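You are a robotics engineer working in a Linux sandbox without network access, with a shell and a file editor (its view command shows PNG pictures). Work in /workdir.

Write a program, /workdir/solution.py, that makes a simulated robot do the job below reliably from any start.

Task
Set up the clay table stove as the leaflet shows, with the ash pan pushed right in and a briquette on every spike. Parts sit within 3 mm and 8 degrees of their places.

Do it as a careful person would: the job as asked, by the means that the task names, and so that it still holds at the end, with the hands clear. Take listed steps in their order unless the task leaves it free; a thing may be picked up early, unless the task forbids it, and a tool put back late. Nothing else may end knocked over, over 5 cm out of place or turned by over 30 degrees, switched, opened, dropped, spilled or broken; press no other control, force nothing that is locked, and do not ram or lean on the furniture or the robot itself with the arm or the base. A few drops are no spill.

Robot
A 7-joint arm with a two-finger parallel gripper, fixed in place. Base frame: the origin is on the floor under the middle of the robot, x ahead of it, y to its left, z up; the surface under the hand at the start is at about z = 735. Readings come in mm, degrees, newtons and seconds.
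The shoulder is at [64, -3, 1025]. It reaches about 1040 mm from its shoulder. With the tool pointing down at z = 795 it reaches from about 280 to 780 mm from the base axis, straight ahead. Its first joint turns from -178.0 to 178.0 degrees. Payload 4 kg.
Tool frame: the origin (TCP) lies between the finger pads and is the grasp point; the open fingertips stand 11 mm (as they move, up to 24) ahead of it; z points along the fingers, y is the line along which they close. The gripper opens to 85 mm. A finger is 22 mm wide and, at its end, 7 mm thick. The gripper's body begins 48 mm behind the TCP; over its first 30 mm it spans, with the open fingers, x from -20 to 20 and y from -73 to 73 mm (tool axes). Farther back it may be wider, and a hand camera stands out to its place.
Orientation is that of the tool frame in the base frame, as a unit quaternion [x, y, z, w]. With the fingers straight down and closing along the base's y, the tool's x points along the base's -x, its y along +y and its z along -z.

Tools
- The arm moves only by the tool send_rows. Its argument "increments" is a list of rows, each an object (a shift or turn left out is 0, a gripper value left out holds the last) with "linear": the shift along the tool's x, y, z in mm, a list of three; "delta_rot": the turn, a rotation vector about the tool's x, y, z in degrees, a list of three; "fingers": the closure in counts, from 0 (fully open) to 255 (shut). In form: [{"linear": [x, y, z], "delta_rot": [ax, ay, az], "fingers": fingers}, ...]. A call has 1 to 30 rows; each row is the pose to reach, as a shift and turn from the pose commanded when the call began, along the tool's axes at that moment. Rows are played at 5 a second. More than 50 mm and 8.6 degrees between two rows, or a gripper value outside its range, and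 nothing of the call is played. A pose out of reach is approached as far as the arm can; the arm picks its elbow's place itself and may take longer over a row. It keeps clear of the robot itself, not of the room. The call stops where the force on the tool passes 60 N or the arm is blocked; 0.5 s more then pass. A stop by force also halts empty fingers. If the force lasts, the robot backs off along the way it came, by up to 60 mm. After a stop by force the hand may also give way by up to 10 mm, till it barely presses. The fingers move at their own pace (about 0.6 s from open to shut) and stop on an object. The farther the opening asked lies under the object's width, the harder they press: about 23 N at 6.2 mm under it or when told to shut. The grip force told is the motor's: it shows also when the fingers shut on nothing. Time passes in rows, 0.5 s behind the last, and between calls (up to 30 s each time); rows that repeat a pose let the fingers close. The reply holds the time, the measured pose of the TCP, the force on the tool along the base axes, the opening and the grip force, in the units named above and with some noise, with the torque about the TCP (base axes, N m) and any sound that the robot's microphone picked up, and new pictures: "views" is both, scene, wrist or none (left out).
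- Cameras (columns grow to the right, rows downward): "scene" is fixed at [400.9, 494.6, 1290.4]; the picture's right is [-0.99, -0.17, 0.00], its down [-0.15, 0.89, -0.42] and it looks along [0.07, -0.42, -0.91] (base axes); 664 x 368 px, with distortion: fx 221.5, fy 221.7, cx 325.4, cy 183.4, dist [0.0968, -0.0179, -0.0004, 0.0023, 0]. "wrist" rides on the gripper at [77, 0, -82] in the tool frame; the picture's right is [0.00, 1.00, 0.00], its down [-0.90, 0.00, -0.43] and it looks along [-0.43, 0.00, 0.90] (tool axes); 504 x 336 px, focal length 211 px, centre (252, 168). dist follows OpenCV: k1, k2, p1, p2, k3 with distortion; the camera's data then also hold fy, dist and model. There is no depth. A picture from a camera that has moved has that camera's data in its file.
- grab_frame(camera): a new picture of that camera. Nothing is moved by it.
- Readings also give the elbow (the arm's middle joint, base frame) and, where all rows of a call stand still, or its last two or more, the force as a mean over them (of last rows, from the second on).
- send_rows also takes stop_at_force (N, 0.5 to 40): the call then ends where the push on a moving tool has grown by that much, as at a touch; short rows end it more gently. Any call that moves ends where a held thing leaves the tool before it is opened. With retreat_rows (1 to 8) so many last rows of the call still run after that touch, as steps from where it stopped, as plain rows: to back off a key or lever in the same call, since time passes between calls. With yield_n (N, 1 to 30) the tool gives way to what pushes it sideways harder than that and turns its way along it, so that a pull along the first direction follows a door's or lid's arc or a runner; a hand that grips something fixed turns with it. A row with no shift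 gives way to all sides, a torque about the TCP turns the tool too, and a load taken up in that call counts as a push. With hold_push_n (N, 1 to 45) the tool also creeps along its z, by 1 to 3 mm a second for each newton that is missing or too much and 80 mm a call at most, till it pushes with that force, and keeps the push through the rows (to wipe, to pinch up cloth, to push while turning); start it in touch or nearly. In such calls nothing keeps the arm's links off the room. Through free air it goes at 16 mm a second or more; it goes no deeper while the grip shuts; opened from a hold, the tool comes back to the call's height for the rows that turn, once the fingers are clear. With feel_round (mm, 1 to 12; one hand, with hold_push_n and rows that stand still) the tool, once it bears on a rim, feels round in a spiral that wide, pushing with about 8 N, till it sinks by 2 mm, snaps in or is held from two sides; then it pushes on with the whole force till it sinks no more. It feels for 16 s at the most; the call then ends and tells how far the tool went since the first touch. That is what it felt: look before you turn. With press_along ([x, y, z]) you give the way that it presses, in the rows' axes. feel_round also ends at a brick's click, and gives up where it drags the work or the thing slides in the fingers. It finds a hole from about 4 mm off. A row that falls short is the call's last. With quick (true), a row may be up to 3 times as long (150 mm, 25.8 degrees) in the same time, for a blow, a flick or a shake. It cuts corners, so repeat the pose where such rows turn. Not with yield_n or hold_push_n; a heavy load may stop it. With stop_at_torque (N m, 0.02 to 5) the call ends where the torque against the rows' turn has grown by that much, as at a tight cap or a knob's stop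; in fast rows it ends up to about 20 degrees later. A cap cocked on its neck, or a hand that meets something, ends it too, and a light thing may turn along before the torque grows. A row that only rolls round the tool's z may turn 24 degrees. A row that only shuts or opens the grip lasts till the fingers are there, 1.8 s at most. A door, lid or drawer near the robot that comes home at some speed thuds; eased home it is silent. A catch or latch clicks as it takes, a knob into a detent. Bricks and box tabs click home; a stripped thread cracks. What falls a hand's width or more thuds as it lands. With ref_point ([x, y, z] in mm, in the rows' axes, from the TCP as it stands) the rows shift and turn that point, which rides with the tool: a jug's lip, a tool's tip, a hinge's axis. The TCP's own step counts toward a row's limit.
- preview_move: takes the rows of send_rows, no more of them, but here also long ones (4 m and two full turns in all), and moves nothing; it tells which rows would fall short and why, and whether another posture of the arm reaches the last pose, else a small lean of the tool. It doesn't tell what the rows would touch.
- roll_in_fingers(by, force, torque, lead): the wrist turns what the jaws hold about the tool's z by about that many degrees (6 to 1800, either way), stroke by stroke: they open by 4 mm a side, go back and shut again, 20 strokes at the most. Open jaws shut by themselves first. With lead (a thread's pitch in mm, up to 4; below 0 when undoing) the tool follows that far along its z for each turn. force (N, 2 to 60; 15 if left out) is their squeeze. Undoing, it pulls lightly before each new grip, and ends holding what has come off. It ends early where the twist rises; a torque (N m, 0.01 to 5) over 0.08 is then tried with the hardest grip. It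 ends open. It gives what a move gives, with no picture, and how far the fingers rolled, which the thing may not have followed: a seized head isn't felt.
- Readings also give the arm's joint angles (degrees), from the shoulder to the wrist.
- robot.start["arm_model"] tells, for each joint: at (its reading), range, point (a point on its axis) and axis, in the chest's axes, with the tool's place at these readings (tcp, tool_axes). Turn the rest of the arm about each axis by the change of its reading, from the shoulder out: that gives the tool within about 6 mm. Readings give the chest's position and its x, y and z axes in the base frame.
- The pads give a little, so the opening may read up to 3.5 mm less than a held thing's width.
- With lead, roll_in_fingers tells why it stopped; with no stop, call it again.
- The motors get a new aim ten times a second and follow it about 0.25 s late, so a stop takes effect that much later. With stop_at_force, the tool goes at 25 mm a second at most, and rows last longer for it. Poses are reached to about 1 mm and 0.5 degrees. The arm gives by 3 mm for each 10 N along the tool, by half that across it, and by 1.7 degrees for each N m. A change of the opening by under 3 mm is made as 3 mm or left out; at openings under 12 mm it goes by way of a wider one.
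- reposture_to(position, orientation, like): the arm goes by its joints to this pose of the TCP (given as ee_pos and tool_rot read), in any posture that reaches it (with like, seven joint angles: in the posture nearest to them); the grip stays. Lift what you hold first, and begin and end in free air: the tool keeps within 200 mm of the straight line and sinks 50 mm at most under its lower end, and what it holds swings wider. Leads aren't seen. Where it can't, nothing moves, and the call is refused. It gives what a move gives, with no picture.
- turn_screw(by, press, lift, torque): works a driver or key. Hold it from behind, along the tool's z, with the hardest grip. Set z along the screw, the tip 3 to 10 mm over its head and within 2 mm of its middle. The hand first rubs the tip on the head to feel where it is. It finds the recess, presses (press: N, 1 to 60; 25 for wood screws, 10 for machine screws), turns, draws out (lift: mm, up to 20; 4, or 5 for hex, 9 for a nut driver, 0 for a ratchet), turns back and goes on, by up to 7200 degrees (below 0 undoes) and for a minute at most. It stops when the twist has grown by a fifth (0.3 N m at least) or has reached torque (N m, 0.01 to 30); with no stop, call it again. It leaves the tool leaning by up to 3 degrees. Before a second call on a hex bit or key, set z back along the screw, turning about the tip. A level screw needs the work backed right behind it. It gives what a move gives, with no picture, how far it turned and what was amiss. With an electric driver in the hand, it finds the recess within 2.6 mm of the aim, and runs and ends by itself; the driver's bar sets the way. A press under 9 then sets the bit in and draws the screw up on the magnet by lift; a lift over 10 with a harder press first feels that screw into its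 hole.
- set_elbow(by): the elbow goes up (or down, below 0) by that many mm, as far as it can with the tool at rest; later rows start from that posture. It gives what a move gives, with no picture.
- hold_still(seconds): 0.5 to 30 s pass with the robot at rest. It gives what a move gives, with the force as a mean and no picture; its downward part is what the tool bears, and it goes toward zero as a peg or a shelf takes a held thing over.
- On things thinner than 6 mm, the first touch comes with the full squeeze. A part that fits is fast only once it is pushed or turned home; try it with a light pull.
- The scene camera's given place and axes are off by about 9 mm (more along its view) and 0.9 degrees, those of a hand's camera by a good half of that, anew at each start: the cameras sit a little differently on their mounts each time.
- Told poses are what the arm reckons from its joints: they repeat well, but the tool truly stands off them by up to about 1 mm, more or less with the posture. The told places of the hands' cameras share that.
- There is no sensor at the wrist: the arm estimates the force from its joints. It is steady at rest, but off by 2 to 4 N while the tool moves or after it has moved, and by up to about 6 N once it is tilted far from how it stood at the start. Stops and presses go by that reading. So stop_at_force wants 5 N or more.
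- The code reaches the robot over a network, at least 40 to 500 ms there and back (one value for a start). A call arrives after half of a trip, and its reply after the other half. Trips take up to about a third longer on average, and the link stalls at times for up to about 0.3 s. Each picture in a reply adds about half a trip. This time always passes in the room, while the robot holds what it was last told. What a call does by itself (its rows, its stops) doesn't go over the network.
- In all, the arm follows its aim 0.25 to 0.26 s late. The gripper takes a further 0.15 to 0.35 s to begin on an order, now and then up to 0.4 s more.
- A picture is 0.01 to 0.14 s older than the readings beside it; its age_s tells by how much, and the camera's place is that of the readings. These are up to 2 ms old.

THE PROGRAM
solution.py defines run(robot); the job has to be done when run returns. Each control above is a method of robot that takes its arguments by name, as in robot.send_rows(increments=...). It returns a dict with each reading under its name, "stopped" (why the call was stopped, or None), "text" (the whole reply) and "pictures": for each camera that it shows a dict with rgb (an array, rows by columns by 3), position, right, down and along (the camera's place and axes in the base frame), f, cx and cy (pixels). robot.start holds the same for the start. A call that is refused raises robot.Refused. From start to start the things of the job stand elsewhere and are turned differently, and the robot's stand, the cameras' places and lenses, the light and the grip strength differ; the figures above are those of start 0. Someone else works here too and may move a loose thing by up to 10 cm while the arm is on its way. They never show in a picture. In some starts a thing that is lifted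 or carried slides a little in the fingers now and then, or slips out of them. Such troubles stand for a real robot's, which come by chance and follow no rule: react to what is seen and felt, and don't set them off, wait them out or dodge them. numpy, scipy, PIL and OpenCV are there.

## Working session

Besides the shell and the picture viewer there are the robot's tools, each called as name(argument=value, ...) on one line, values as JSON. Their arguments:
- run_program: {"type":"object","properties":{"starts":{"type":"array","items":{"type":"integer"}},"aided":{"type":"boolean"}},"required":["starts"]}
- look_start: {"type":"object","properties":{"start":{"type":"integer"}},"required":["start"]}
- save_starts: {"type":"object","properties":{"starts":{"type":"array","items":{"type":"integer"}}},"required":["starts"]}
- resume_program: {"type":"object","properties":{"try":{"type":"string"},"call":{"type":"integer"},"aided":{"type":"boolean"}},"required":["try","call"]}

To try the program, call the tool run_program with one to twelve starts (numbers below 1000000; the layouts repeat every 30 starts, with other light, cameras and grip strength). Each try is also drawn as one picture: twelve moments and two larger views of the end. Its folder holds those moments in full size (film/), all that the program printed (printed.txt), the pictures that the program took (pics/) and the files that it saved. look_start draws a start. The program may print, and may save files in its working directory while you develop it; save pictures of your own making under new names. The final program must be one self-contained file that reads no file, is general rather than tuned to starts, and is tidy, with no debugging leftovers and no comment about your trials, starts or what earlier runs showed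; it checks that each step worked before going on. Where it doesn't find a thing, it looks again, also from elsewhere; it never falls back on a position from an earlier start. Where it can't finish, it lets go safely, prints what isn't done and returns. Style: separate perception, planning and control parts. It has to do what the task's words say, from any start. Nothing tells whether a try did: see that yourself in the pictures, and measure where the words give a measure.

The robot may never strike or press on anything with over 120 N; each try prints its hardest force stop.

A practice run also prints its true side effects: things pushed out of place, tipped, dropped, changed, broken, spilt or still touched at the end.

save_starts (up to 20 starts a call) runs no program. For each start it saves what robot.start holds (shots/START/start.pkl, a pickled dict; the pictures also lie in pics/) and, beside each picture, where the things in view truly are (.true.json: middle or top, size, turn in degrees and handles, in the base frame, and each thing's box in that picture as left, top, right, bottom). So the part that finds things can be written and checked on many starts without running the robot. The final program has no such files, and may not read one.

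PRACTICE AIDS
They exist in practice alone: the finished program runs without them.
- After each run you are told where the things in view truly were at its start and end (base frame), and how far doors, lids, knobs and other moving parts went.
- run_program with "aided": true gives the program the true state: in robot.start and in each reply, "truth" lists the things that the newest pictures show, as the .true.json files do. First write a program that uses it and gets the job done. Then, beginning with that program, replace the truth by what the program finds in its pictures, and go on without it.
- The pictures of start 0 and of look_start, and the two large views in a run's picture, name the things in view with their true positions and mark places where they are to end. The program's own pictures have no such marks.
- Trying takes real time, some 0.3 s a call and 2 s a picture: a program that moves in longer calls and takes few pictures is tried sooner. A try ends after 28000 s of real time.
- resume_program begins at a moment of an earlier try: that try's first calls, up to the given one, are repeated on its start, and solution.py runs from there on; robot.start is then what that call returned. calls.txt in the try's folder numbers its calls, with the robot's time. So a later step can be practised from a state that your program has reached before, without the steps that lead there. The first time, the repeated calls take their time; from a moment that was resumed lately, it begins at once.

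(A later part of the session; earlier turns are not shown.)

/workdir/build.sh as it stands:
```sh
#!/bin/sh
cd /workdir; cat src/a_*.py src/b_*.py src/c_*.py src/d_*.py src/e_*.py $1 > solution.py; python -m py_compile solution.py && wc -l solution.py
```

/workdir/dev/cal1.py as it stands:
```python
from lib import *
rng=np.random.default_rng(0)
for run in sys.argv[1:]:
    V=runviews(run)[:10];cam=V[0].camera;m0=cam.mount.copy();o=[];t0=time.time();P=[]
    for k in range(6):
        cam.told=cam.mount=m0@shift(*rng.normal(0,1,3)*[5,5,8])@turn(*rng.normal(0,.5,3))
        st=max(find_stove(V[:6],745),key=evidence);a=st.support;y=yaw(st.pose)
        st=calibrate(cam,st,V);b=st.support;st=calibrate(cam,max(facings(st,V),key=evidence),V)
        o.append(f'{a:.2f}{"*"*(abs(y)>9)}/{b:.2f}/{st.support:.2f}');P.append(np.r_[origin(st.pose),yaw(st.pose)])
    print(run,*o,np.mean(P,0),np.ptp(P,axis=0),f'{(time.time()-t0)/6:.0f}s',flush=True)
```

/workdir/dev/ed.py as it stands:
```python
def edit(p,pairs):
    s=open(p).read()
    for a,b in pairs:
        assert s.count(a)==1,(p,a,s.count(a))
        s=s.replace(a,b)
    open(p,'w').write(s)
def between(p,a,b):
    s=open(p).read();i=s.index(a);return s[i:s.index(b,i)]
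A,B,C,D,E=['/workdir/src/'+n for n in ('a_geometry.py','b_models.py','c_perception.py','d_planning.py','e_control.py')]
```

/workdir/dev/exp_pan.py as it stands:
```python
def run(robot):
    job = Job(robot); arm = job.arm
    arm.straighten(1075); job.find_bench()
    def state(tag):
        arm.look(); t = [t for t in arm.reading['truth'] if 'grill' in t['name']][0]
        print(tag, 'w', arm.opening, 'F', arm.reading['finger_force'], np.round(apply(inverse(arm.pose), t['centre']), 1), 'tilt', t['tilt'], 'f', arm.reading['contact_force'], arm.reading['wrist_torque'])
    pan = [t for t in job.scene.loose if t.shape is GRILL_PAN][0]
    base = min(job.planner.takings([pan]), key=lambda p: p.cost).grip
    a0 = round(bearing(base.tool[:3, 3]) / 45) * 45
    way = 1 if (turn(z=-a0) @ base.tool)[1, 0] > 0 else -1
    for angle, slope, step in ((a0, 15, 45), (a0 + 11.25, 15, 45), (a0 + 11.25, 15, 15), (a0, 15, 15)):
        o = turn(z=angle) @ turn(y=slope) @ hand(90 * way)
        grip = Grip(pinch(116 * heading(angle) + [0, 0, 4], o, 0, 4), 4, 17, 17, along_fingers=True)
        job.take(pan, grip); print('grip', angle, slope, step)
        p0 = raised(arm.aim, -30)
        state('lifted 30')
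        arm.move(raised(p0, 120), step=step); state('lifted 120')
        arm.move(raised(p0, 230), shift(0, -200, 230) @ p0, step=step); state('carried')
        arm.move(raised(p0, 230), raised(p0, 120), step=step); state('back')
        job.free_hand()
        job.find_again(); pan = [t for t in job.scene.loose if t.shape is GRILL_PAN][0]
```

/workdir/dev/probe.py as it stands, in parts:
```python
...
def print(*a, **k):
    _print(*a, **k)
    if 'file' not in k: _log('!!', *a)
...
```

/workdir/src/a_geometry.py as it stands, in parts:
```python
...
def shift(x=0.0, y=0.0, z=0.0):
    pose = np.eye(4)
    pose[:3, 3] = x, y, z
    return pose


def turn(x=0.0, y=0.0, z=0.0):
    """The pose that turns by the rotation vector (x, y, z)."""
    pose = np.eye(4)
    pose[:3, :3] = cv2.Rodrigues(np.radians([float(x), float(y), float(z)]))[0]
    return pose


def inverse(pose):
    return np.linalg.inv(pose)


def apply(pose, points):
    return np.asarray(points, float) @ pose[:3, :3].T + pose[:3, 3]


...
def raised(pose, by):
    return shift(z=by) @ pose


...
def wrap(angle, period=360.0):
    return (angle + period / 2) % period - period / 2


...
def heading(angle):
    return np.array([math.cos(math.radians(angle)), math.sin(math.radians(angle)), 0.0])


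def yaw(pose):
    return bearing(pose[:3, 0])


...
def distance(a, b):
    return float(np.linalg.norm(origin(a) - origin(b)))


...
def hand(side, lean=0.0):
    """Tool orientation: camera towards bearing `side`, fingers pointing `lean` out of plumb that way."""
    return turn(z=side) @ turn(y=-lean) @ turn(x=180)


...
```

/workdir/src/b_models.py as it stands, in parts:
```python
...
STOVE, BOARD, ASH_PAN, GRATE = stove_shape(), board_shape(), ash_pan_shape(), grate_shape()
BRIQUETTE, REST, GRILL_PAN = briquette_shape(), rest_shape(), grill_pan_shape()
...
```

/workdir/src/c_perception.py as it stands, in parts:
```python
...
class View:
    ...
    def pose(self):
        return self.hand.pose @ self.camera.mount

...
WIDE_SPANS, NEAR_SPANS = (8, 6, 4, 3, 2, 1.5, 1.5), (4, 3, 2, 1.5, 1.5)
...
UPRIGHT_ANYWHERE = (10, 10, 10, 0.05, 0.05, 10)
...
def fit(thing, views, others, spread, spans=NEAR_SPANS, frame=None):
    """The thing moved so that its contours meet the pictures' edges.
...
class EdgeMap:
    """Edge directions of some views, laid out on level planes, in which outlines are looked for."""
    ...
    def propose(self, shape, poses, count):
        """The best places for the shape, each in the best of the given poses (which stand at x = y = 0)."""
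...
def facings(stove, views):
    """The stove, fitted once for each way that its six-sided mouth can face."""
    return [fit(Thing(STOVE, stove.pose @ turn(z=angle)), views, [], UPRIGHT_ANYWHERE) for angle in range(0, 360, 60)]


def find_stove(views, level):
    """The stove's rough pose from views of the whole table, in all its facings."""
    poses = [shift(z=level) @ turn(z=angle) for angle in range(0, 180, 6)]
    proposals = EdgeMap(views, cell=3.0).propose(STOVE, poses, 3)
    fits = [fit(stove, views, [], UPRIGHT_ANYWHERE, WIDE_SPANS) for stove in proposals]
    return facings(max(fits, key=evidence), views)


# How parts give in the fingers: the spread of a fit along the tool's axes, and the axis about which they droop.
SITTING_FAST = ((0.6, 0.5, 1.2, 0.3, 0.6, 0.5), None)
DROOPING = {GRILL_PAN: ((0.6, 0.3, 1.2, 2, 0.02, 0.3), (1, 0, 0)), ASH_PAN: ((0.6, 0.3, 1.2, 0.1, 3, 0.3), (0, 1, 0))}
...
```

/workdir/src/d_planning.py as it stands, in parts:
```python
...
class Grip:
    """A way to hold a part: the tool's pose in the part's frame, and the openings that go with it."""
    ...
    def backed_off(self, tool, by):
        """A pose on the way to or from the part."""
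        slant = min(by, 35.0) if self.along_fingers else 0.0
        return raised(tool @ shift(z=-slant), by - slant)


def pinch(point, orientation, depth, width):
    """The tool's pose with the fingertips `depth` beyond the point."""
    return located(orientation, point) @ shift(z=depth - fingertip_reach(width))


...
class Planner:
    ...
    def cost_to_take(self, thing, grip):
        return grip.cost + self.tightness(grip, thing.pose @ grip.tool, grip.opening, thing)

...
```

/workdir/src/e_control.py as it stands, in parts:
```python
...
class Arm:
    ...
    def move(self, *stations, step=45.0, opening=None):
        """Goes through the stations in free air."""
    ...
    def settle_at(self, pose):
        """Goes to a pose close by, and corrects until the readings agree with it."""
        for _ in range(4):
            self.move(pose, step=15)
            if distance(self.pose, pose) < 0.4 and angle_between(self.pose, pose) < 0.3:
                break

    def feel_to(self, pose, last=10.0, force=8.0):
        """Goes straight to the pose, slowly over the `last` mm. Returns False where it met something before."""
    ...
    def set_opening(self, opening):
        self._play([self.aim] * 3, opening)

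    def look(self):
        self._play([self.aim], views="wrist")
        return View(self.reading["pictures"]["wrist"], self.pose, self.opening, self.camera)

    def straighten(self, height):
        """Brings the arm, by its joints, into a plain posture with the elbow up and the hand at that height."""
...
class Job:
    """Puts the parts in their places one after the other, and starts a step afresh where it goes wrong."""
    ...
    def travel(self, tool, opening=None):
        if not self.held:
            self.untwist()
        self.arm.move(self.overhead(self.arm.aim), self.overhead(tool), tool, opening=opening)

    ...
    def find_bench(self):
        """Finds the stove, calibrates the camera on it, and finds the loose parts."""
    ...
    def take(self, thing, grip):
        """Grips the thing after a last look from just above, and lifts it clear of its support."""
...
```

```bash
cd /workdir/dev; cat > /tmp/e6.py <<'EOF'
from ed import *
edit(C,[(between(C,'def find_stove(','# How parts give'),
'''def find_stove(views, level):
    """The stove's rough pose in all its facings, from whichever view shows it best: the views need not agree."""
    poses = [shift(z=level) @ turn(z=angle) for angle in range(0, 180, 6)]
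    fits = {fit(stove, [view], [], UPRIGHT_ANYWHERE, WIDE_SPANS): view
            for view in views for stove in EdgeMap([view], cell=3.0).propose(STOVE, poses, 2)}
    best = max(fits, key=evidence)
    return facings(best, [fits[best]])


''')])
EOF
./py /tmp/e6.py; (./py cal1.py 024_start46 024_start43 023_start62 021_start31 021_start40 023_start69 > /tmp/a.txt & ./py cal1.py 024_start45 021_start37 022_start44 021_start39 020_start50 021_start34 > /tmp/b.txt; wait); cat /tmp/a.txt /tmp/b.txt
```

```text
024_start46 0.70/0.68/0.68 0.72/0.68/0.67 0.70/0.67/0.68 0.67/0.68/0.68 0.71/0.67/0.67 0.70/0.67/0.67 [622.01 343.97 745.34   0.09] [0.02 0.04 0.18 0.01] 4s
024_start43 0.71/0.66/0.66 0.68/0.66/0.66 0.70/0.66/0.66 0.70/0.66/0.66 0.70/0.66/0.66 0.67/0.36/0.66 [621.75 193.72 745.38  -0.02] [0.1  0.02 0.14 0.01] 4s
023_start62 0.72/0.71/0.71 0.78/0.71/0.71 0.72/0.71/0.71 0.78/0.71/0.71 0.72/0.71/0.71 0.73/0.71/0.71 [721.91 244.06 744.62  -0.08] [0.03 0.04 0.12 0.01] 4s
021_start31 0.89/0.78/0.78 0.84/0.78/0.78 0.84/0.78/0.78 0.83/0.77/0.78 0.78/0.78/0.78 0.86/0.78/0.78 [721.56 294.22 745.43  -0.03] [0.06 0.04 0.19 0.01] 4s
021_start40 0.88/0.82/0.82 0.86/0.82/0.82 0.82/0.82/0.82 0.88/0.82/0.82 0.86/0.82/0.82 0.82/0.82/0.82 [622.65 193.83 745.51  -0.18] [0.03 0.02 0.13 0.  ] 4s
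023_start69 0.85/0.78/0.79 0.76/0.78/0.79 0.80/0.79/0.79 0.78/0.78/0.79 0.80/0.78/0.79 0.79/0.79/0.79 [621.64 143.18 744.11   0.02] [0.01 0.02 0.12 0.  ] 4s
024_start45 0.86/0.81/0.81 0.86/0.81/0.81 0.84/0.81/0.81 0.87/0.81/0.81 0.86/0.81/0.81 0.85/0.81/0.81 [621.96 344.29 744.79   0.03] [0.01 0.03 0.13 0.01] 4s
021_start37 0.79/0.81/0.81 0.82/0.80/0.81 0.84/0.81/0.81 0.79/0.81/0.81 0.83/0.80/0.80 0.79/0.46/0.80 [621.89 194.15 744.24  -0.05] [0.11 0.02 0.1  0.01] 4s
022_start44 0.82/0.79/0.79 0.85/0.79/0.79 0.80/0.79/0.79 0.85/0.79/0.79 0.83/0.79/0.79 0.82/0.79/0.79 [621.96 194.1  744.49   0.12] [0.01 0.02 0.13 0.01] 4s
021_start39 0.83/0.81/0.81 0.84/0.81/0.81 0.83/0.81/0.81 0.81/0.81/0.81 0.79/0.81/0.81 0.84/0.81/0.81 [622.23 144.61 744.01   0.23] [0.03 0.02 0.07 0.  ] 4s
020_start50 0.89/0.84/0.84 0.90/0.84/0.84 0.77/0.84/0.84 0.89/0.84/0.84 0.88/0.84/0.84 0.81/0.83/0.84 [672.13 344.28 745.28   0.09] [0.06 0.02 0.3  0.01] 4s
021_start34 0.87/0.79/0.79 0.79/0.79/0.79 0.76/0.79/0.79 0.83/0.79/0.79 0.82/0.79/0.79 0.86/0.79/0.79 [672.08 194.88 745.02   0.2 ] [0.01 0.03 0.09 0.  ] 4s
```

```bash
cd /workdir; grep -h "!!" runs/022_start42/log.txt runs/021_start31/log.txt | cut -c1-150; python - <<'EOF'
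s=open('/workdir/dev/exp_pan.py').read()
s=s.replace("""    for angle, slope, step in ((a0, 15, 45), (a0 + 11.25, 15, 45), (a0 + 11.25, 15, 15), (a0, 15, 15)):""","""    for angle, slope, step, way in ((a0, 15, 45, way), (a0 + 11.25, 15, 45, way), (a0 + 11.25, 15, 15, way), (a0, 15, 15, way), (a0 + 11.25, 15, 45, -way), (a0, 15, 45, -way)):""")
s=s.replace("shift(0, -200, 230)","shift(-60, -60, 200)").replace("raised(p0, 230)","raised(p0, 200)").replace("print('grip', angle, slope, step)","print('grip', angle, slope, step, way)")
s=s.replace("        job.take(pan, grip);","        if job.planner.cost_to_take(pan, grip) > 30: print('skip'); continue\n        job.take(pan, grip);")
open('/workdir/dev/exp_pan.py','w').write(s)
EOF
./build.sh dev/exp_pan.py
```

```text
[  99.6 c34] !! ash pan: injected drop
[ 250.1 c92] !! grate: injected drop
[ 363.4 c140] !! briquette 1: injected drop
[ 709.9 c299] !! briquette 6: a move was stopped (stopped in row 5: the held thing left the tool; the commanded pose is now the measured one)
[ 841.2 c354] !! pan rest 1: injected drop
[ 922.8 c383] !! pan rest 1: injected drop
[1015.1 c417] !! pan rest 1: injected drop
[1231.2 c520] !! grill pan: injected drop
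[1365.8 c572] !! The stove is set up.
[ 794.0 c325] !! The stove is set up.
1703 solution.py
```

run_program(starts=[46,31], aided=true)

```text
start 46: the program crashed; ended at 121 s after 39 calls; force stops 0; side effects: none; picture: runs/026_start46/film.png
truly, at the start (base frame, mm): ash pan middle [490.0, 161.0, 760.0], turned 0.0 degrees; spiked grate middle [652.0, 109.0, 776.0], turned -60.0 degrees; short charcoal briquette middle [455.0, -42.0, 771.0], turned -32.0 degrees; short charcoal briquette middle [545.0, -46.0, 771.0], turned -79.0 degrees; short charcoal briquette middle [615.0, -46.0, 771.0], turned -68.0 degrees; short charcoal briquette middle [685.0, -46.0, 771.0], turned -57.0 degrees; short charcoal briquette middle [470.0, 24.0, 771.0], turned -46.0 degrees; short charcoal briquette middle [538.0, 19.0, 771.0], turned -35.0 degrees; pan rest middle [381.0, 579.0, 748.0], turned 128.0 degrees; pan rest middle [434.0, 482.0, 758.0], turned -144.0 degrees; pan rest middle [372.0, 196.0, 748.0], turned 76.0 degrees; domed grill pan middle [588.0, 649.0, 775.0], turned 0.0 degrees
truly, at the end (base frame, mm): ash pan middle [490.0, 161.0, 760.0], turned 0.0 degrees; spiked grate middle [652.0, 109.0, 776.0], turned -60.0 degrees; short charcoal briquette middle [455.0, -42.0, 771.0], turned -32.0 degrees; short charcoal briquette middle [545.0, -46.0, 771.0], turned -79.0 degrees; short charcoal briquette middle [615.0, -46.0, 771.0], turned -68.0 degrees; short charcoal briquette middle [685.0, -46.0, 771.0], turned -57.0 degrees; short charcoal briquette middle [470.0, 24.0, 771.0], turned -46.0 degrees; short charcoal briquette middle [538.0, 19.0, 771.0], turned -35.0 degrees; pan rest middle [381.0, 579.0, 748.0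], turned 128.0 degrees; pan rest middle [434.0, 482.0, 758.0], turned -144.0 degrees; pan rest middle [372.0, 196.0, 748.0], turned 76.0 degrees; domed grill pan middle [513.0, 578.0, 788.0], turned -1.0 degrees; clay table stove middle [622.0, 344.0, 801.0], turned -90.0 degrees; stove kit board middle [590.0, 344.0, 748.0], turned -90.0 degrees
grip -135 15 45 -1
lifted 30 w 7.6 F 21.9 [ -0.7 116.2  41.7] tilt 6 f [0.5, 1.0, -6.0] [-0.46, 0.57, 0.05]
lifted 120 w 12.5 F 21.7 [ -0.5 107.2  66.2] tilt 18 f [0.7, -1.1, -5.2] [-0.2, 0.61, -0.01]
carried w 16.3 F 22.0 [-0.3 91.6 90.9] tilt 30 f [-0.8, 0.2, -6.3] [-0.25, 0.45, 0.13]
Traceback (most recent call last):
  File "solution.py", line 1701, in run
    arm.move(raised(p0, 200), raised(p0, 120), step=step); state('back')
    ~~~~~~~~^^^^^^^^^^^^^^^^^^^^^^^^^^^^^^^^^^^^^^^^^^^^^
  File "solution.py", line 1252, in move
    raise Setback(f"a move was stopped ({self.reading['stopped']})")
<run_path>.Setback: a move was stopped (stopped in row 5: the held thing left the tool; the commanded pose is now the measured one)

start 31: the program crashed; ended at 183 s after 57 calls; force stops 0; side effects: none; picture: runs/026_start31/film.png
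truly, at the start (base frame, mm): ash pan middle [590.0, 111.0, 760.0], turned 0.0 degrees; spiked grate middle [752.0, 59.0, 776.0], turned -60.0 degrees; short charcoal briquette middle [575.0, -96.0, 771.0], turned -90.0 degrees; short charcoal briquette middle [645.0, -96.0, 771.0], turned -79.0 degrees; short charcoal briquette middle [715.0, -96.0, 771.0], turned -68.0 degrees; short charcoal briquette middle [785.0, -96.0, 771.0], turned -57.0 degrees; short charcoal briquette middle [480.0, 44.0, 761.0], turned 172.0 degrees; short charcoal briquette middle [638.0, -31.0, 771.0], turned -35.0 degrees; pan rest middle [482.0, 546.0, 748.0], turned -177.0 degrees; pan rest middle [622.0, 440.0, 758.0], turned -61.0 degrees; pan rest middle [558.0, 372.0, 758.0], turned -90.0 degrees; domed grill pan middle [688.0, 599.0, 775.0], turned 0.0 degrees; clay table stove middle [722.0, 294.0, 801.0], turned -90.0 degrees; stove kit board middle [690.0, 294.0, 748.0], turned -90.0 degrees
truly, at the end (base frame, mm): ash pan middle [590.0, 111.0, 760.0], turned 0.0 degrees; spiked grate middle [752.0, 59.0, 776.0], turned -60.0 degrees; short charcoal briquette middle [575.0, -96.0, 771.0], turned -90.0 degrees; short charcoal briquette middle [645.0, -96.0, 771.0], turned -79.0 degrees; short charcoal briquette middle [715.0, -96.0, 771.0], turned -68.0 degrees; short charcoal briquette middle [785.0, -96.0, 771.0], turned -57.0 degrees; short charcoal briquette middle [480.0, 44.0, 761.0], turned 172.0 degrees; short charcoal briquette middle [638.0, -31.0, 771.0], turned -35.0 degrees; pan rest middle [482.0, 546.0, 748.0], turned -177.0 degrees; pan rest middle [622.0, 440.0, 758.0], turned -61.0 degrees; pan rest middle [558.0, 372.0, 758.0], turned -90.0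 degrees; domed grill pan middle [707.0, 557.0, 775.0], turned 1.0 degrees; clay table stove middle [722.0, 294.0, 801.0], turned -90.0 degrees; stove kit board middle [690.0, 294.0, 748.0], turned -90.0 degrees
grip -135 15 45 1
lifted 30 w 6.1 F 28.6 [  -0.4 -117.7   37.1] tilt 2 f [0.0, 0.1, -2.4] [-0.37, 0.66, 0.07]
lifted 120 w 6.1 F 28.7 [  -0.3 -118.2   37.1] tilt 2 f [2.0, 0.2, -5.6] [-0.39, 0.63, 0.05]
carried w 6.1 F 28.5 [  -0.4 -118.1   37.6] tilt 2 f [-0.7, -0.1, -3.3] [-0.59, 0.51, 0.0]
back w 6.1 F 28.5 [   0.3 -118.    37.6] tilt 3 f [-1.4, -0.5, -3.5] [-0.22, 0.3, -0.07]
skip
skip
Traceback (most recent call last):
  File "solution.py", line 1696, in run
    job.take(pan, grip); print('grip', angle, slope, step, way)
    ~~~~~~~~^^^^^^^^^^^
  File "solution.py", line 1450, in take
    raise Setback(f"things are not where they were around the {thing.shape.name}")
<run_path>.Setback: things are not where they were around the grill pan
```

```bash
cd /workdir; cat > dev/exp_pan.py <<'EOF'

VARIANTS = [(0, 1, 4, 15), (0, -1, 4, 15), (11.25, 1, 4, 15), (11.25, -1, 4, 15), (0, 1, 0, 15), (0, -1, 0, 15), (11.25, 1, 0, 15), (11.25, -1, 0, 15)]
def run(robot):
    job = Job(robot); arm = job.arm
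    arm.straighten(1075); job.find_bench()
    def truth():
        arm.look(); return [t for t in arm.reading['truth'] if 'grill' in t['name']][0]
    def state():
        t = truth(); c = apply(inverse(arm.pose), t['centre'])
        return t['tilt'], f"[w{arm.opening} y{c[1]:.0f} z{c[2]:.1f} t{t['tilt']}]"
    pan = [t for t in job.scene.loose if t.shape is GRILL_PAN][0]
    for off, way, depth, slope in VARIANTS:
        grips = []
        for angle in np.r_[45:136:22.5, 225:316:22.5] + off:
            o = turn(z=angle) @ turn(y=slope) @ hand(90 * way)
            grips.append((angle, Grip(pinch(116 * heading(angle) + [0, 0, 4], o, 0, 4), 4, 17, 17, along_fingers=True)))
        angle, grip = min(grips, key=lambda g: job.planner.cost_to_take(pan, g[1]))
        tool = pan.pose @ grip.tool
        job.travel(grip.backed_off(tool, 70), opening=17)
        t = truth(); pan.pose = shift(*t['centre'][:2], pan.pose[2, 3]) @ turn(z=yaw(pan.pose) + wrap(t['yaw'] - yaw(pan.pose), 180))
        tool = pan.pose @ grip.tool
        arm.settle_at(grip.backed_off(tool, 35)); ok = arm.feel_to(tool @ shift(z=4 - depth), last=12, force=8 if depth else 6)
        arm.set_opening(0); p0 = arm.pose
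        out = [f'off {off} way {way} depth {depth} angle {angle} free {ok} F {arm.reading["finger_force"]}', state()[1]]
        arm.move(raised(p0, 30), step=12)
        for k in range(4):
            arm.move(raised(p0, 150), raised(p0, 80), step=45); tl, s = state(); out.append(s)
            if tl > 11: break
        print(*out, arm.reading['contact_force'][2])
        arm.feel_to(raised(p0, 1), last=10, force=12); arm.set_opening(17); arm.move(grip.backed_off(arm.aim, 35), grip.backed_off(arm.aim, 70), step=20)
        t = truth(); pan.pose = shift(*t['centre'][:2], pan.pose[2, 3]) @ turn(z=yaw(pan.pose) + wrap(t['yaw'] - yaw(pan.pose), 180))
EOF
./build.sh dev/exp_pan.py
```

```text
1711 solution.py
```

run_program(starts=[46], aided=true)

```text
start 46: the program crashed; ended at 406 s after 161 calls; force stops 0; side effects: none; picture: runs/027_start46/film.png
truly, at the start (base frame, mm): ash pan middle [490.0, 161.0, 760.0], turned 0.0 degrees; spiked grate middle [652.0, 109.0, 776.0], turned -60.0 degrees; short charcoal briquette middle [455.0, -42.0, 771.0], turned -32.0 degrees; short charcoal briquette middle [545.0, -46.0, 771.0], turned -79.0 degrees; short charcoal briquette middle [615.0, -46.0, 771.0], turned -68.0 degrees; short charcoal briquette middle [685.0, -46.0, 771.0], turned -57.0 degrees; short charcoal briquette middle [470.0, 24.0, 771.0], turned -46.0 degrees; short charcoal briquette middle [538.0, 19.0, 771.0], turned -35.0 degrees; pan rest middle [381.0, 579.0, 748.0], turned 128.0 degrees; pan rest middle [434.0, 482.0, 758.0], turned -144.0 degrees; pan rest middle [372.0, 196.0, 748.0], turned 76.0 degrees; domed grill pan middle [588.0, 649.0, 775.0], turned 0.0 degrees
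truly, at the end (base frame, mm): ash pan middle [490.0, 160.0, 760.0], turned 0.0 degrees; spiked grate middle [652.0, 109.0, 776.0], turned -60.0 degrees; short charcoal briquette middle [455.0, -42.0, 771.0], turned -32.0 degrees; short charcoal briquette middle [545.0, -46.0, 771.0], turned -79.0 degrees; short charcoal briquette middle [615.0, -46.0, 771.0], turned -68.0 degrees; short charcoal briquette middle [685.0, -46.0, 771.0], turned -57.0 degrees; short charcoal briquette middle [470.0, 24.0, 771.0], turned -46.0 degrees; short charcoal briquette middle [538.0, 19.0, 771.0], turned -35.0 degrees; pan rest middle [381.0, 579.0, 748.0], turned 128.0 degrees; pan rest middle [434.0, 482.0, 758.0], turned -144.0 degrees; pan rest middle [372.0, 196.0, 748.0], turned 76.0 degrees; domed grill pan middle [582.0, 636.0, 775.0], turned -1.0 degrees; clay table stove middle [622.0, 344.0, 801.0], turned -90.0 degrees; stove kit board middle [590.0, 344.0, 748.0], turned -90.0 degrees
off 0 way 1 depth 4 angle 225.0 free True F 21.6 [w6.1 y-118 z28.9 t0] [w7.6 y-116 z40.1 t6] [w8.7 y-114 z45.6 t8] [w11.0 y-111 z57.0 t14] -5.5
off 0 way -1 depth 4 angle 225.0 free True F 21.1 [w6.1 y118 z28.9 t0] [w7.6 y116 z40.6 t6] [w9.5 y113 z49.5 t10] [w11.0 y110 z57.7 t14] -4.8
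off 11.25 way 1 depth 4 angle 258.75 free True F 19.0 [w3.4 y-117 z28.2 t0] [w7.6 y-112 z49.6 t10] [w10.3 y-107 z64.6 t18] -5.5
off 11.25 way -1 depth 4 angle 236.25 free True F 19.1 [w3.4 y117 z28.6 t0] [w8.0 y111 z52.2 t11] [w10.3 y107 z63.4 t17] -6.1
off 0 way 1 depth 0 angle 225.0 free False F 21.3 [w6.1 y-118 z29.0 t0] [w9.9 y-113 z52.8 t11] [w12.9 y-107 z67.3 t19] -4.9
off 0 way -1 depth 0 angle 225.0 free False F 20.8 [w6.1 y119 z29.4 t0] [w8.4 y115 z44.8 t8] [w12.2 y108 z63.6 t16] -6.4
off 11.25 way 1 depth 0 angle 258.75 free False F 18.7 [w3.4 y-117 z29.0 t0] [w9.9 y-107 z63.2 t17] -5.0
Traceback (most recent call last):
  File "solution.py", line 1707, in run
    arm.move(raised(p0, 150), raised(p0, 80), step=45); tl, s = state(); out.append(s)
    ~~~~~~~~^^^^^^^^^^^^^^^^^^^^^^^^^^^^^^^^^^^^^^^^^^
  File "solution.py", line 1252, in move
    raise Setback(f"a move was stopped ({self.reading['stopped']})")
<run_path>.Setback: a move was stopped (stopped in row 8: the held thing left the tool; the commanded pose is now the measured one)
```

```bash
cd /workdir; python - <<'EOF'
s=open('/workdir/dev/exp_pan.py').read()
s=s.replace(s[s.index('VARIANTS ='):s.index('def run')],"VARIANTS = [(0, 4, 15, 17, 12), (0, 4, 15, 17, 6), (0, 4, 10, 17, 12), (0, 4, 20, 17, 12), (1, 4, 15, 11, 45), (1, 4, 10, 11, 45)]\n")
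s=s.replace("for off, way, depth, slope in VARIANTS:","for loop, depth, slope, opening, step in VARIANTS:")
s=s.replace("for angle in np.r_[45:136:22.5, 225:316:22.5] + off:","for angle, way in itertools.product((0, 180) if loop else np.r_[45:136:22.5, 225:316:22.5], (1, -1)):")
s=s.replace("opening=17)","opening=opening)").replace("set_opening(17)","set_opening(opening)").replace("step=45); tl","step=step); tl")
s=s.replace("f'off {off} way {way} depth {depth} angle","f'loop {loop} step {step} slope {slope} depth {depth} short {distance(arm.pose, tool):.1f} angle")
s=s.replace("        arm.move(raised(p0, 30), step=12)\n","        arm.move(raised(p0, 30), step=min(step, 12)); out.append(state()[1]); robot.hold_still(seconds=10); out.append(state()[1])\n")
s=s.replace("tl > 11","tl > 13")
open('/workdir/dev/exp_pan.py','w').write(s)
EOF
./build.sh dev/exp_pan.py
```

```text
1711 solution.py
```

run_program(starts=[46], aided=true)

```text
start 46: the program crashed; ended at 172 s after 54 calls; force stops 0; side effects: none; picture: runs/028_start46/film.png
truly, at the start (base frame, mm): ash pan middle [490.0, 161.0, 760.0], turned 0.0 degrees; spiked grate middle [652.0, 109.0, 776.0], turned -60.0 degrees; short charcoal briquette middle [455.0, -42.0, 771.0], turned -32.0 degrees; short charcoal briquette middle [545.0, -46.0, 771.0], turned -79.0 degrees; short charcoal briquette middle [615.0, -46.0, 771.0], turned -68.0 degrees; short charcoal briquette middle [685.0, -46.0, 771.0], turned -57.0 degrees; short charcoal briquette middle [470.0, 24.0, 771.0], turned -46.0 degrees; short charcoal briquette middle [538.0, 19.0, 771.0], turned -35.0 degrees; pan rest middle [381.0, 579.0, 748.0], turned 128.0 degrees; pan rest middle [434.0, 482.0,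 758.0], turned -144.0 degrees; pan rest middle [372.0, 196.0, 748.0], turned 76.0 degrees; domed grill pan middle [588.0, 649.0, 775.0], turned 0.0 degrees
truly, at the end (base frame, mm): ash pan middle [490.0, 161.0, 760.0], turned 0.0 degrees; spiked grate middle [652.0, 109.0, 776.0], turned -60.0 degrees; short charcoal briquette middle [455.0, -42.0, 771.0], turned -32.0 degrees; short charcoal briquette middle [545.0, -46.0, 771.0], turned -79.0 degrees; short charcoal briquette middle [615.0, -46.0, 771.0], turned -68.0 degrees; short charcoal briquette middle [685.0, -46.0, 771.0], turned -57.0 degrees; short charcoal briquette middle [470.0, 24.0, 771.0], turned -46.0 degrees; short charcoal briquette middle [538.0, 19.0, 771.0], turned -35.0 degrees; pan rest middle [381.0, 579.0, 748.0], turned 128.0 degrees; pan rest middle [434.0, 482.0, 758.0], turned -144.0 degrees; pan rest middle [372.0, 196.0, 748.0], turned 76.0 degrees; domed grill pan middle [564.0, 627.0, 775.0], turned -1.0 degrees; clay table stove middle [622.0, 344.0, 801.0], turned -90.0 degrees; stove kit board middle [590.0, 344.0, 748.0], turned -90.0 degrees
loop 0 step 12 slope 15 depth 4 short 0.4 angle 225.0 free True F 21.7 [w6.1 y118 z30.4 t0] [w8.0 y115 z45.2 t7] [w8.0 y115 z46.2 t7] [w7.2 y107 z79.0 t16] -3.3
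Traceback (most recent call last):
  File "solution.py", line 1707, in run
    arm.move(raised(p0, 150), raised(p0, 80), step=step); tl, s = state(); out.append(s)
    ~~~~~~~~^^^^^^^^^^^^^^^^^^^^^^^^^^^^^^^^^^^^^^^^^^^^
  File "solution.py", line 1252, in move
    raise Setback(f"a move was stopped ({self.reading['stopped']})")
<run_path>.Setback: a move was stopped (stopped in row 1: the held thing left the tool; the commanded pose is now the measured one)
```

```bash
cd /workdir; ls; wc -l src/*; cat build.sh; cat dev/exp_pan.py
```

```text
__pycache__
all.txt
build.sh
dev
mont.py
old
pics
runs
shots
solution.py
src
start0
  110 src/a_geometry.py
  257 src/b_models.py
  485 src/c_perception.py
  308 src/d_planning.py
  520 src/e_control.py
 1680 total
#!/bin/sh
cd /workdir; cat src/a_*.py src/b_*.py src/c_*.py src/d_*.py src/e_*.py $1 > solution.py; python -m py_compile solution.py && wc -l solution.py

VARIANTS = [(0, 4, 15, 17, 12), (0, 4, 15, 17, 6), (0, 4, 10, 17, 12), (0, 4, 20, 17, 12), (1, 4, 15, 11, 45), (1, 4, 10, 11, 45)]
def run(robot):
    job = Job(robot); arm = job.arm
    arm.straighten(1075); job.find_bench()
    def truth():
        arm.look(); return [t for t in arm.reading['truth'] if 'grill' in t['name']][0]
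    def state():
        t = truth(); c = apply(inverse(arm.pose), t['centre'])
        return t['tilt'], f"[w{arm.opening} y{c[1]:.0f} z{c[2]:.1f} t{t['tilt']}]"
    pan = [t for t in job.scene.loose if t.shape is GRILL_PAN][0]
    for loop, depth, slope, opening, step in VARIANTS:
        grips = []
        for angle, way in itertools.product((0, 180) if loop else np.r_[45:136:22.5, 225:316:22.5], (1, -1)):
            o = turn(z=angle) @ turn(y=slope) @ hand(90 * way)
            grips.append((angle, Grip(pinch(116 * heading(angle) + [0, 0, 4], o, 0, 4), 4, 17, 17, along_fingers=True)))
        angle, grip = min(grips, key=lambda g: job.planner.cost_to_take(pan, g[1]))
        tool = pan.pose @ grip.tool
        job.travel(grip.backed_off(tool, 70), opening=opening)
        t = truth(); pan.pose = shift(*t['centre'][:2], pan.pose[2, 3]) @ turn(z=yaw(pan.pose) + wrap(t['yaw'] - yaw(pan.pose), 180))
        tool = pan.pose @ grip.tool
        arm.settle_at(grip.backed_off(tool, 35)); ok = arm.feel_to(tool @ shift(z=4 - depth), last=12, force=8 if depth else 6)
        arm.set_opening(0); p0 = arm.pose
        out = [f'loop {loop} step {step} slope {slope} depth {depth} short {distance(arm.pose, tool):.1f} angle {angle} free {ok} F {arm.reading["finger_force"]}', state()[1]]
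        arm.move(raised(p0, 30), step=min(step, 12)); out.append(state()[1]); robot.hold_still(seconds=10); out.append(state()[1])
        for k in range(4):
            arm.move(raised(p0, 150), raised(p0, 80), step=step); tl, s = state(); out.append(s)
            if tl > 13: break
        print(*out, arm.reading['contact_force'][2])
        arm.feel_to(raised(p0, 1), last=10, force=12); arm.set_opening(opening); arm.move(grip.backed_off(arm.aim, 35), grip.backed_off(arm.aim, 70), step=20)
        t = truth(); pan.pose = shift(*t['centre'][:2], pan.pose[2, 3]) @ turn(z=yaw(pan.pose) + wrap(t['yaw'] - yaw(pan.pose), 180))
```

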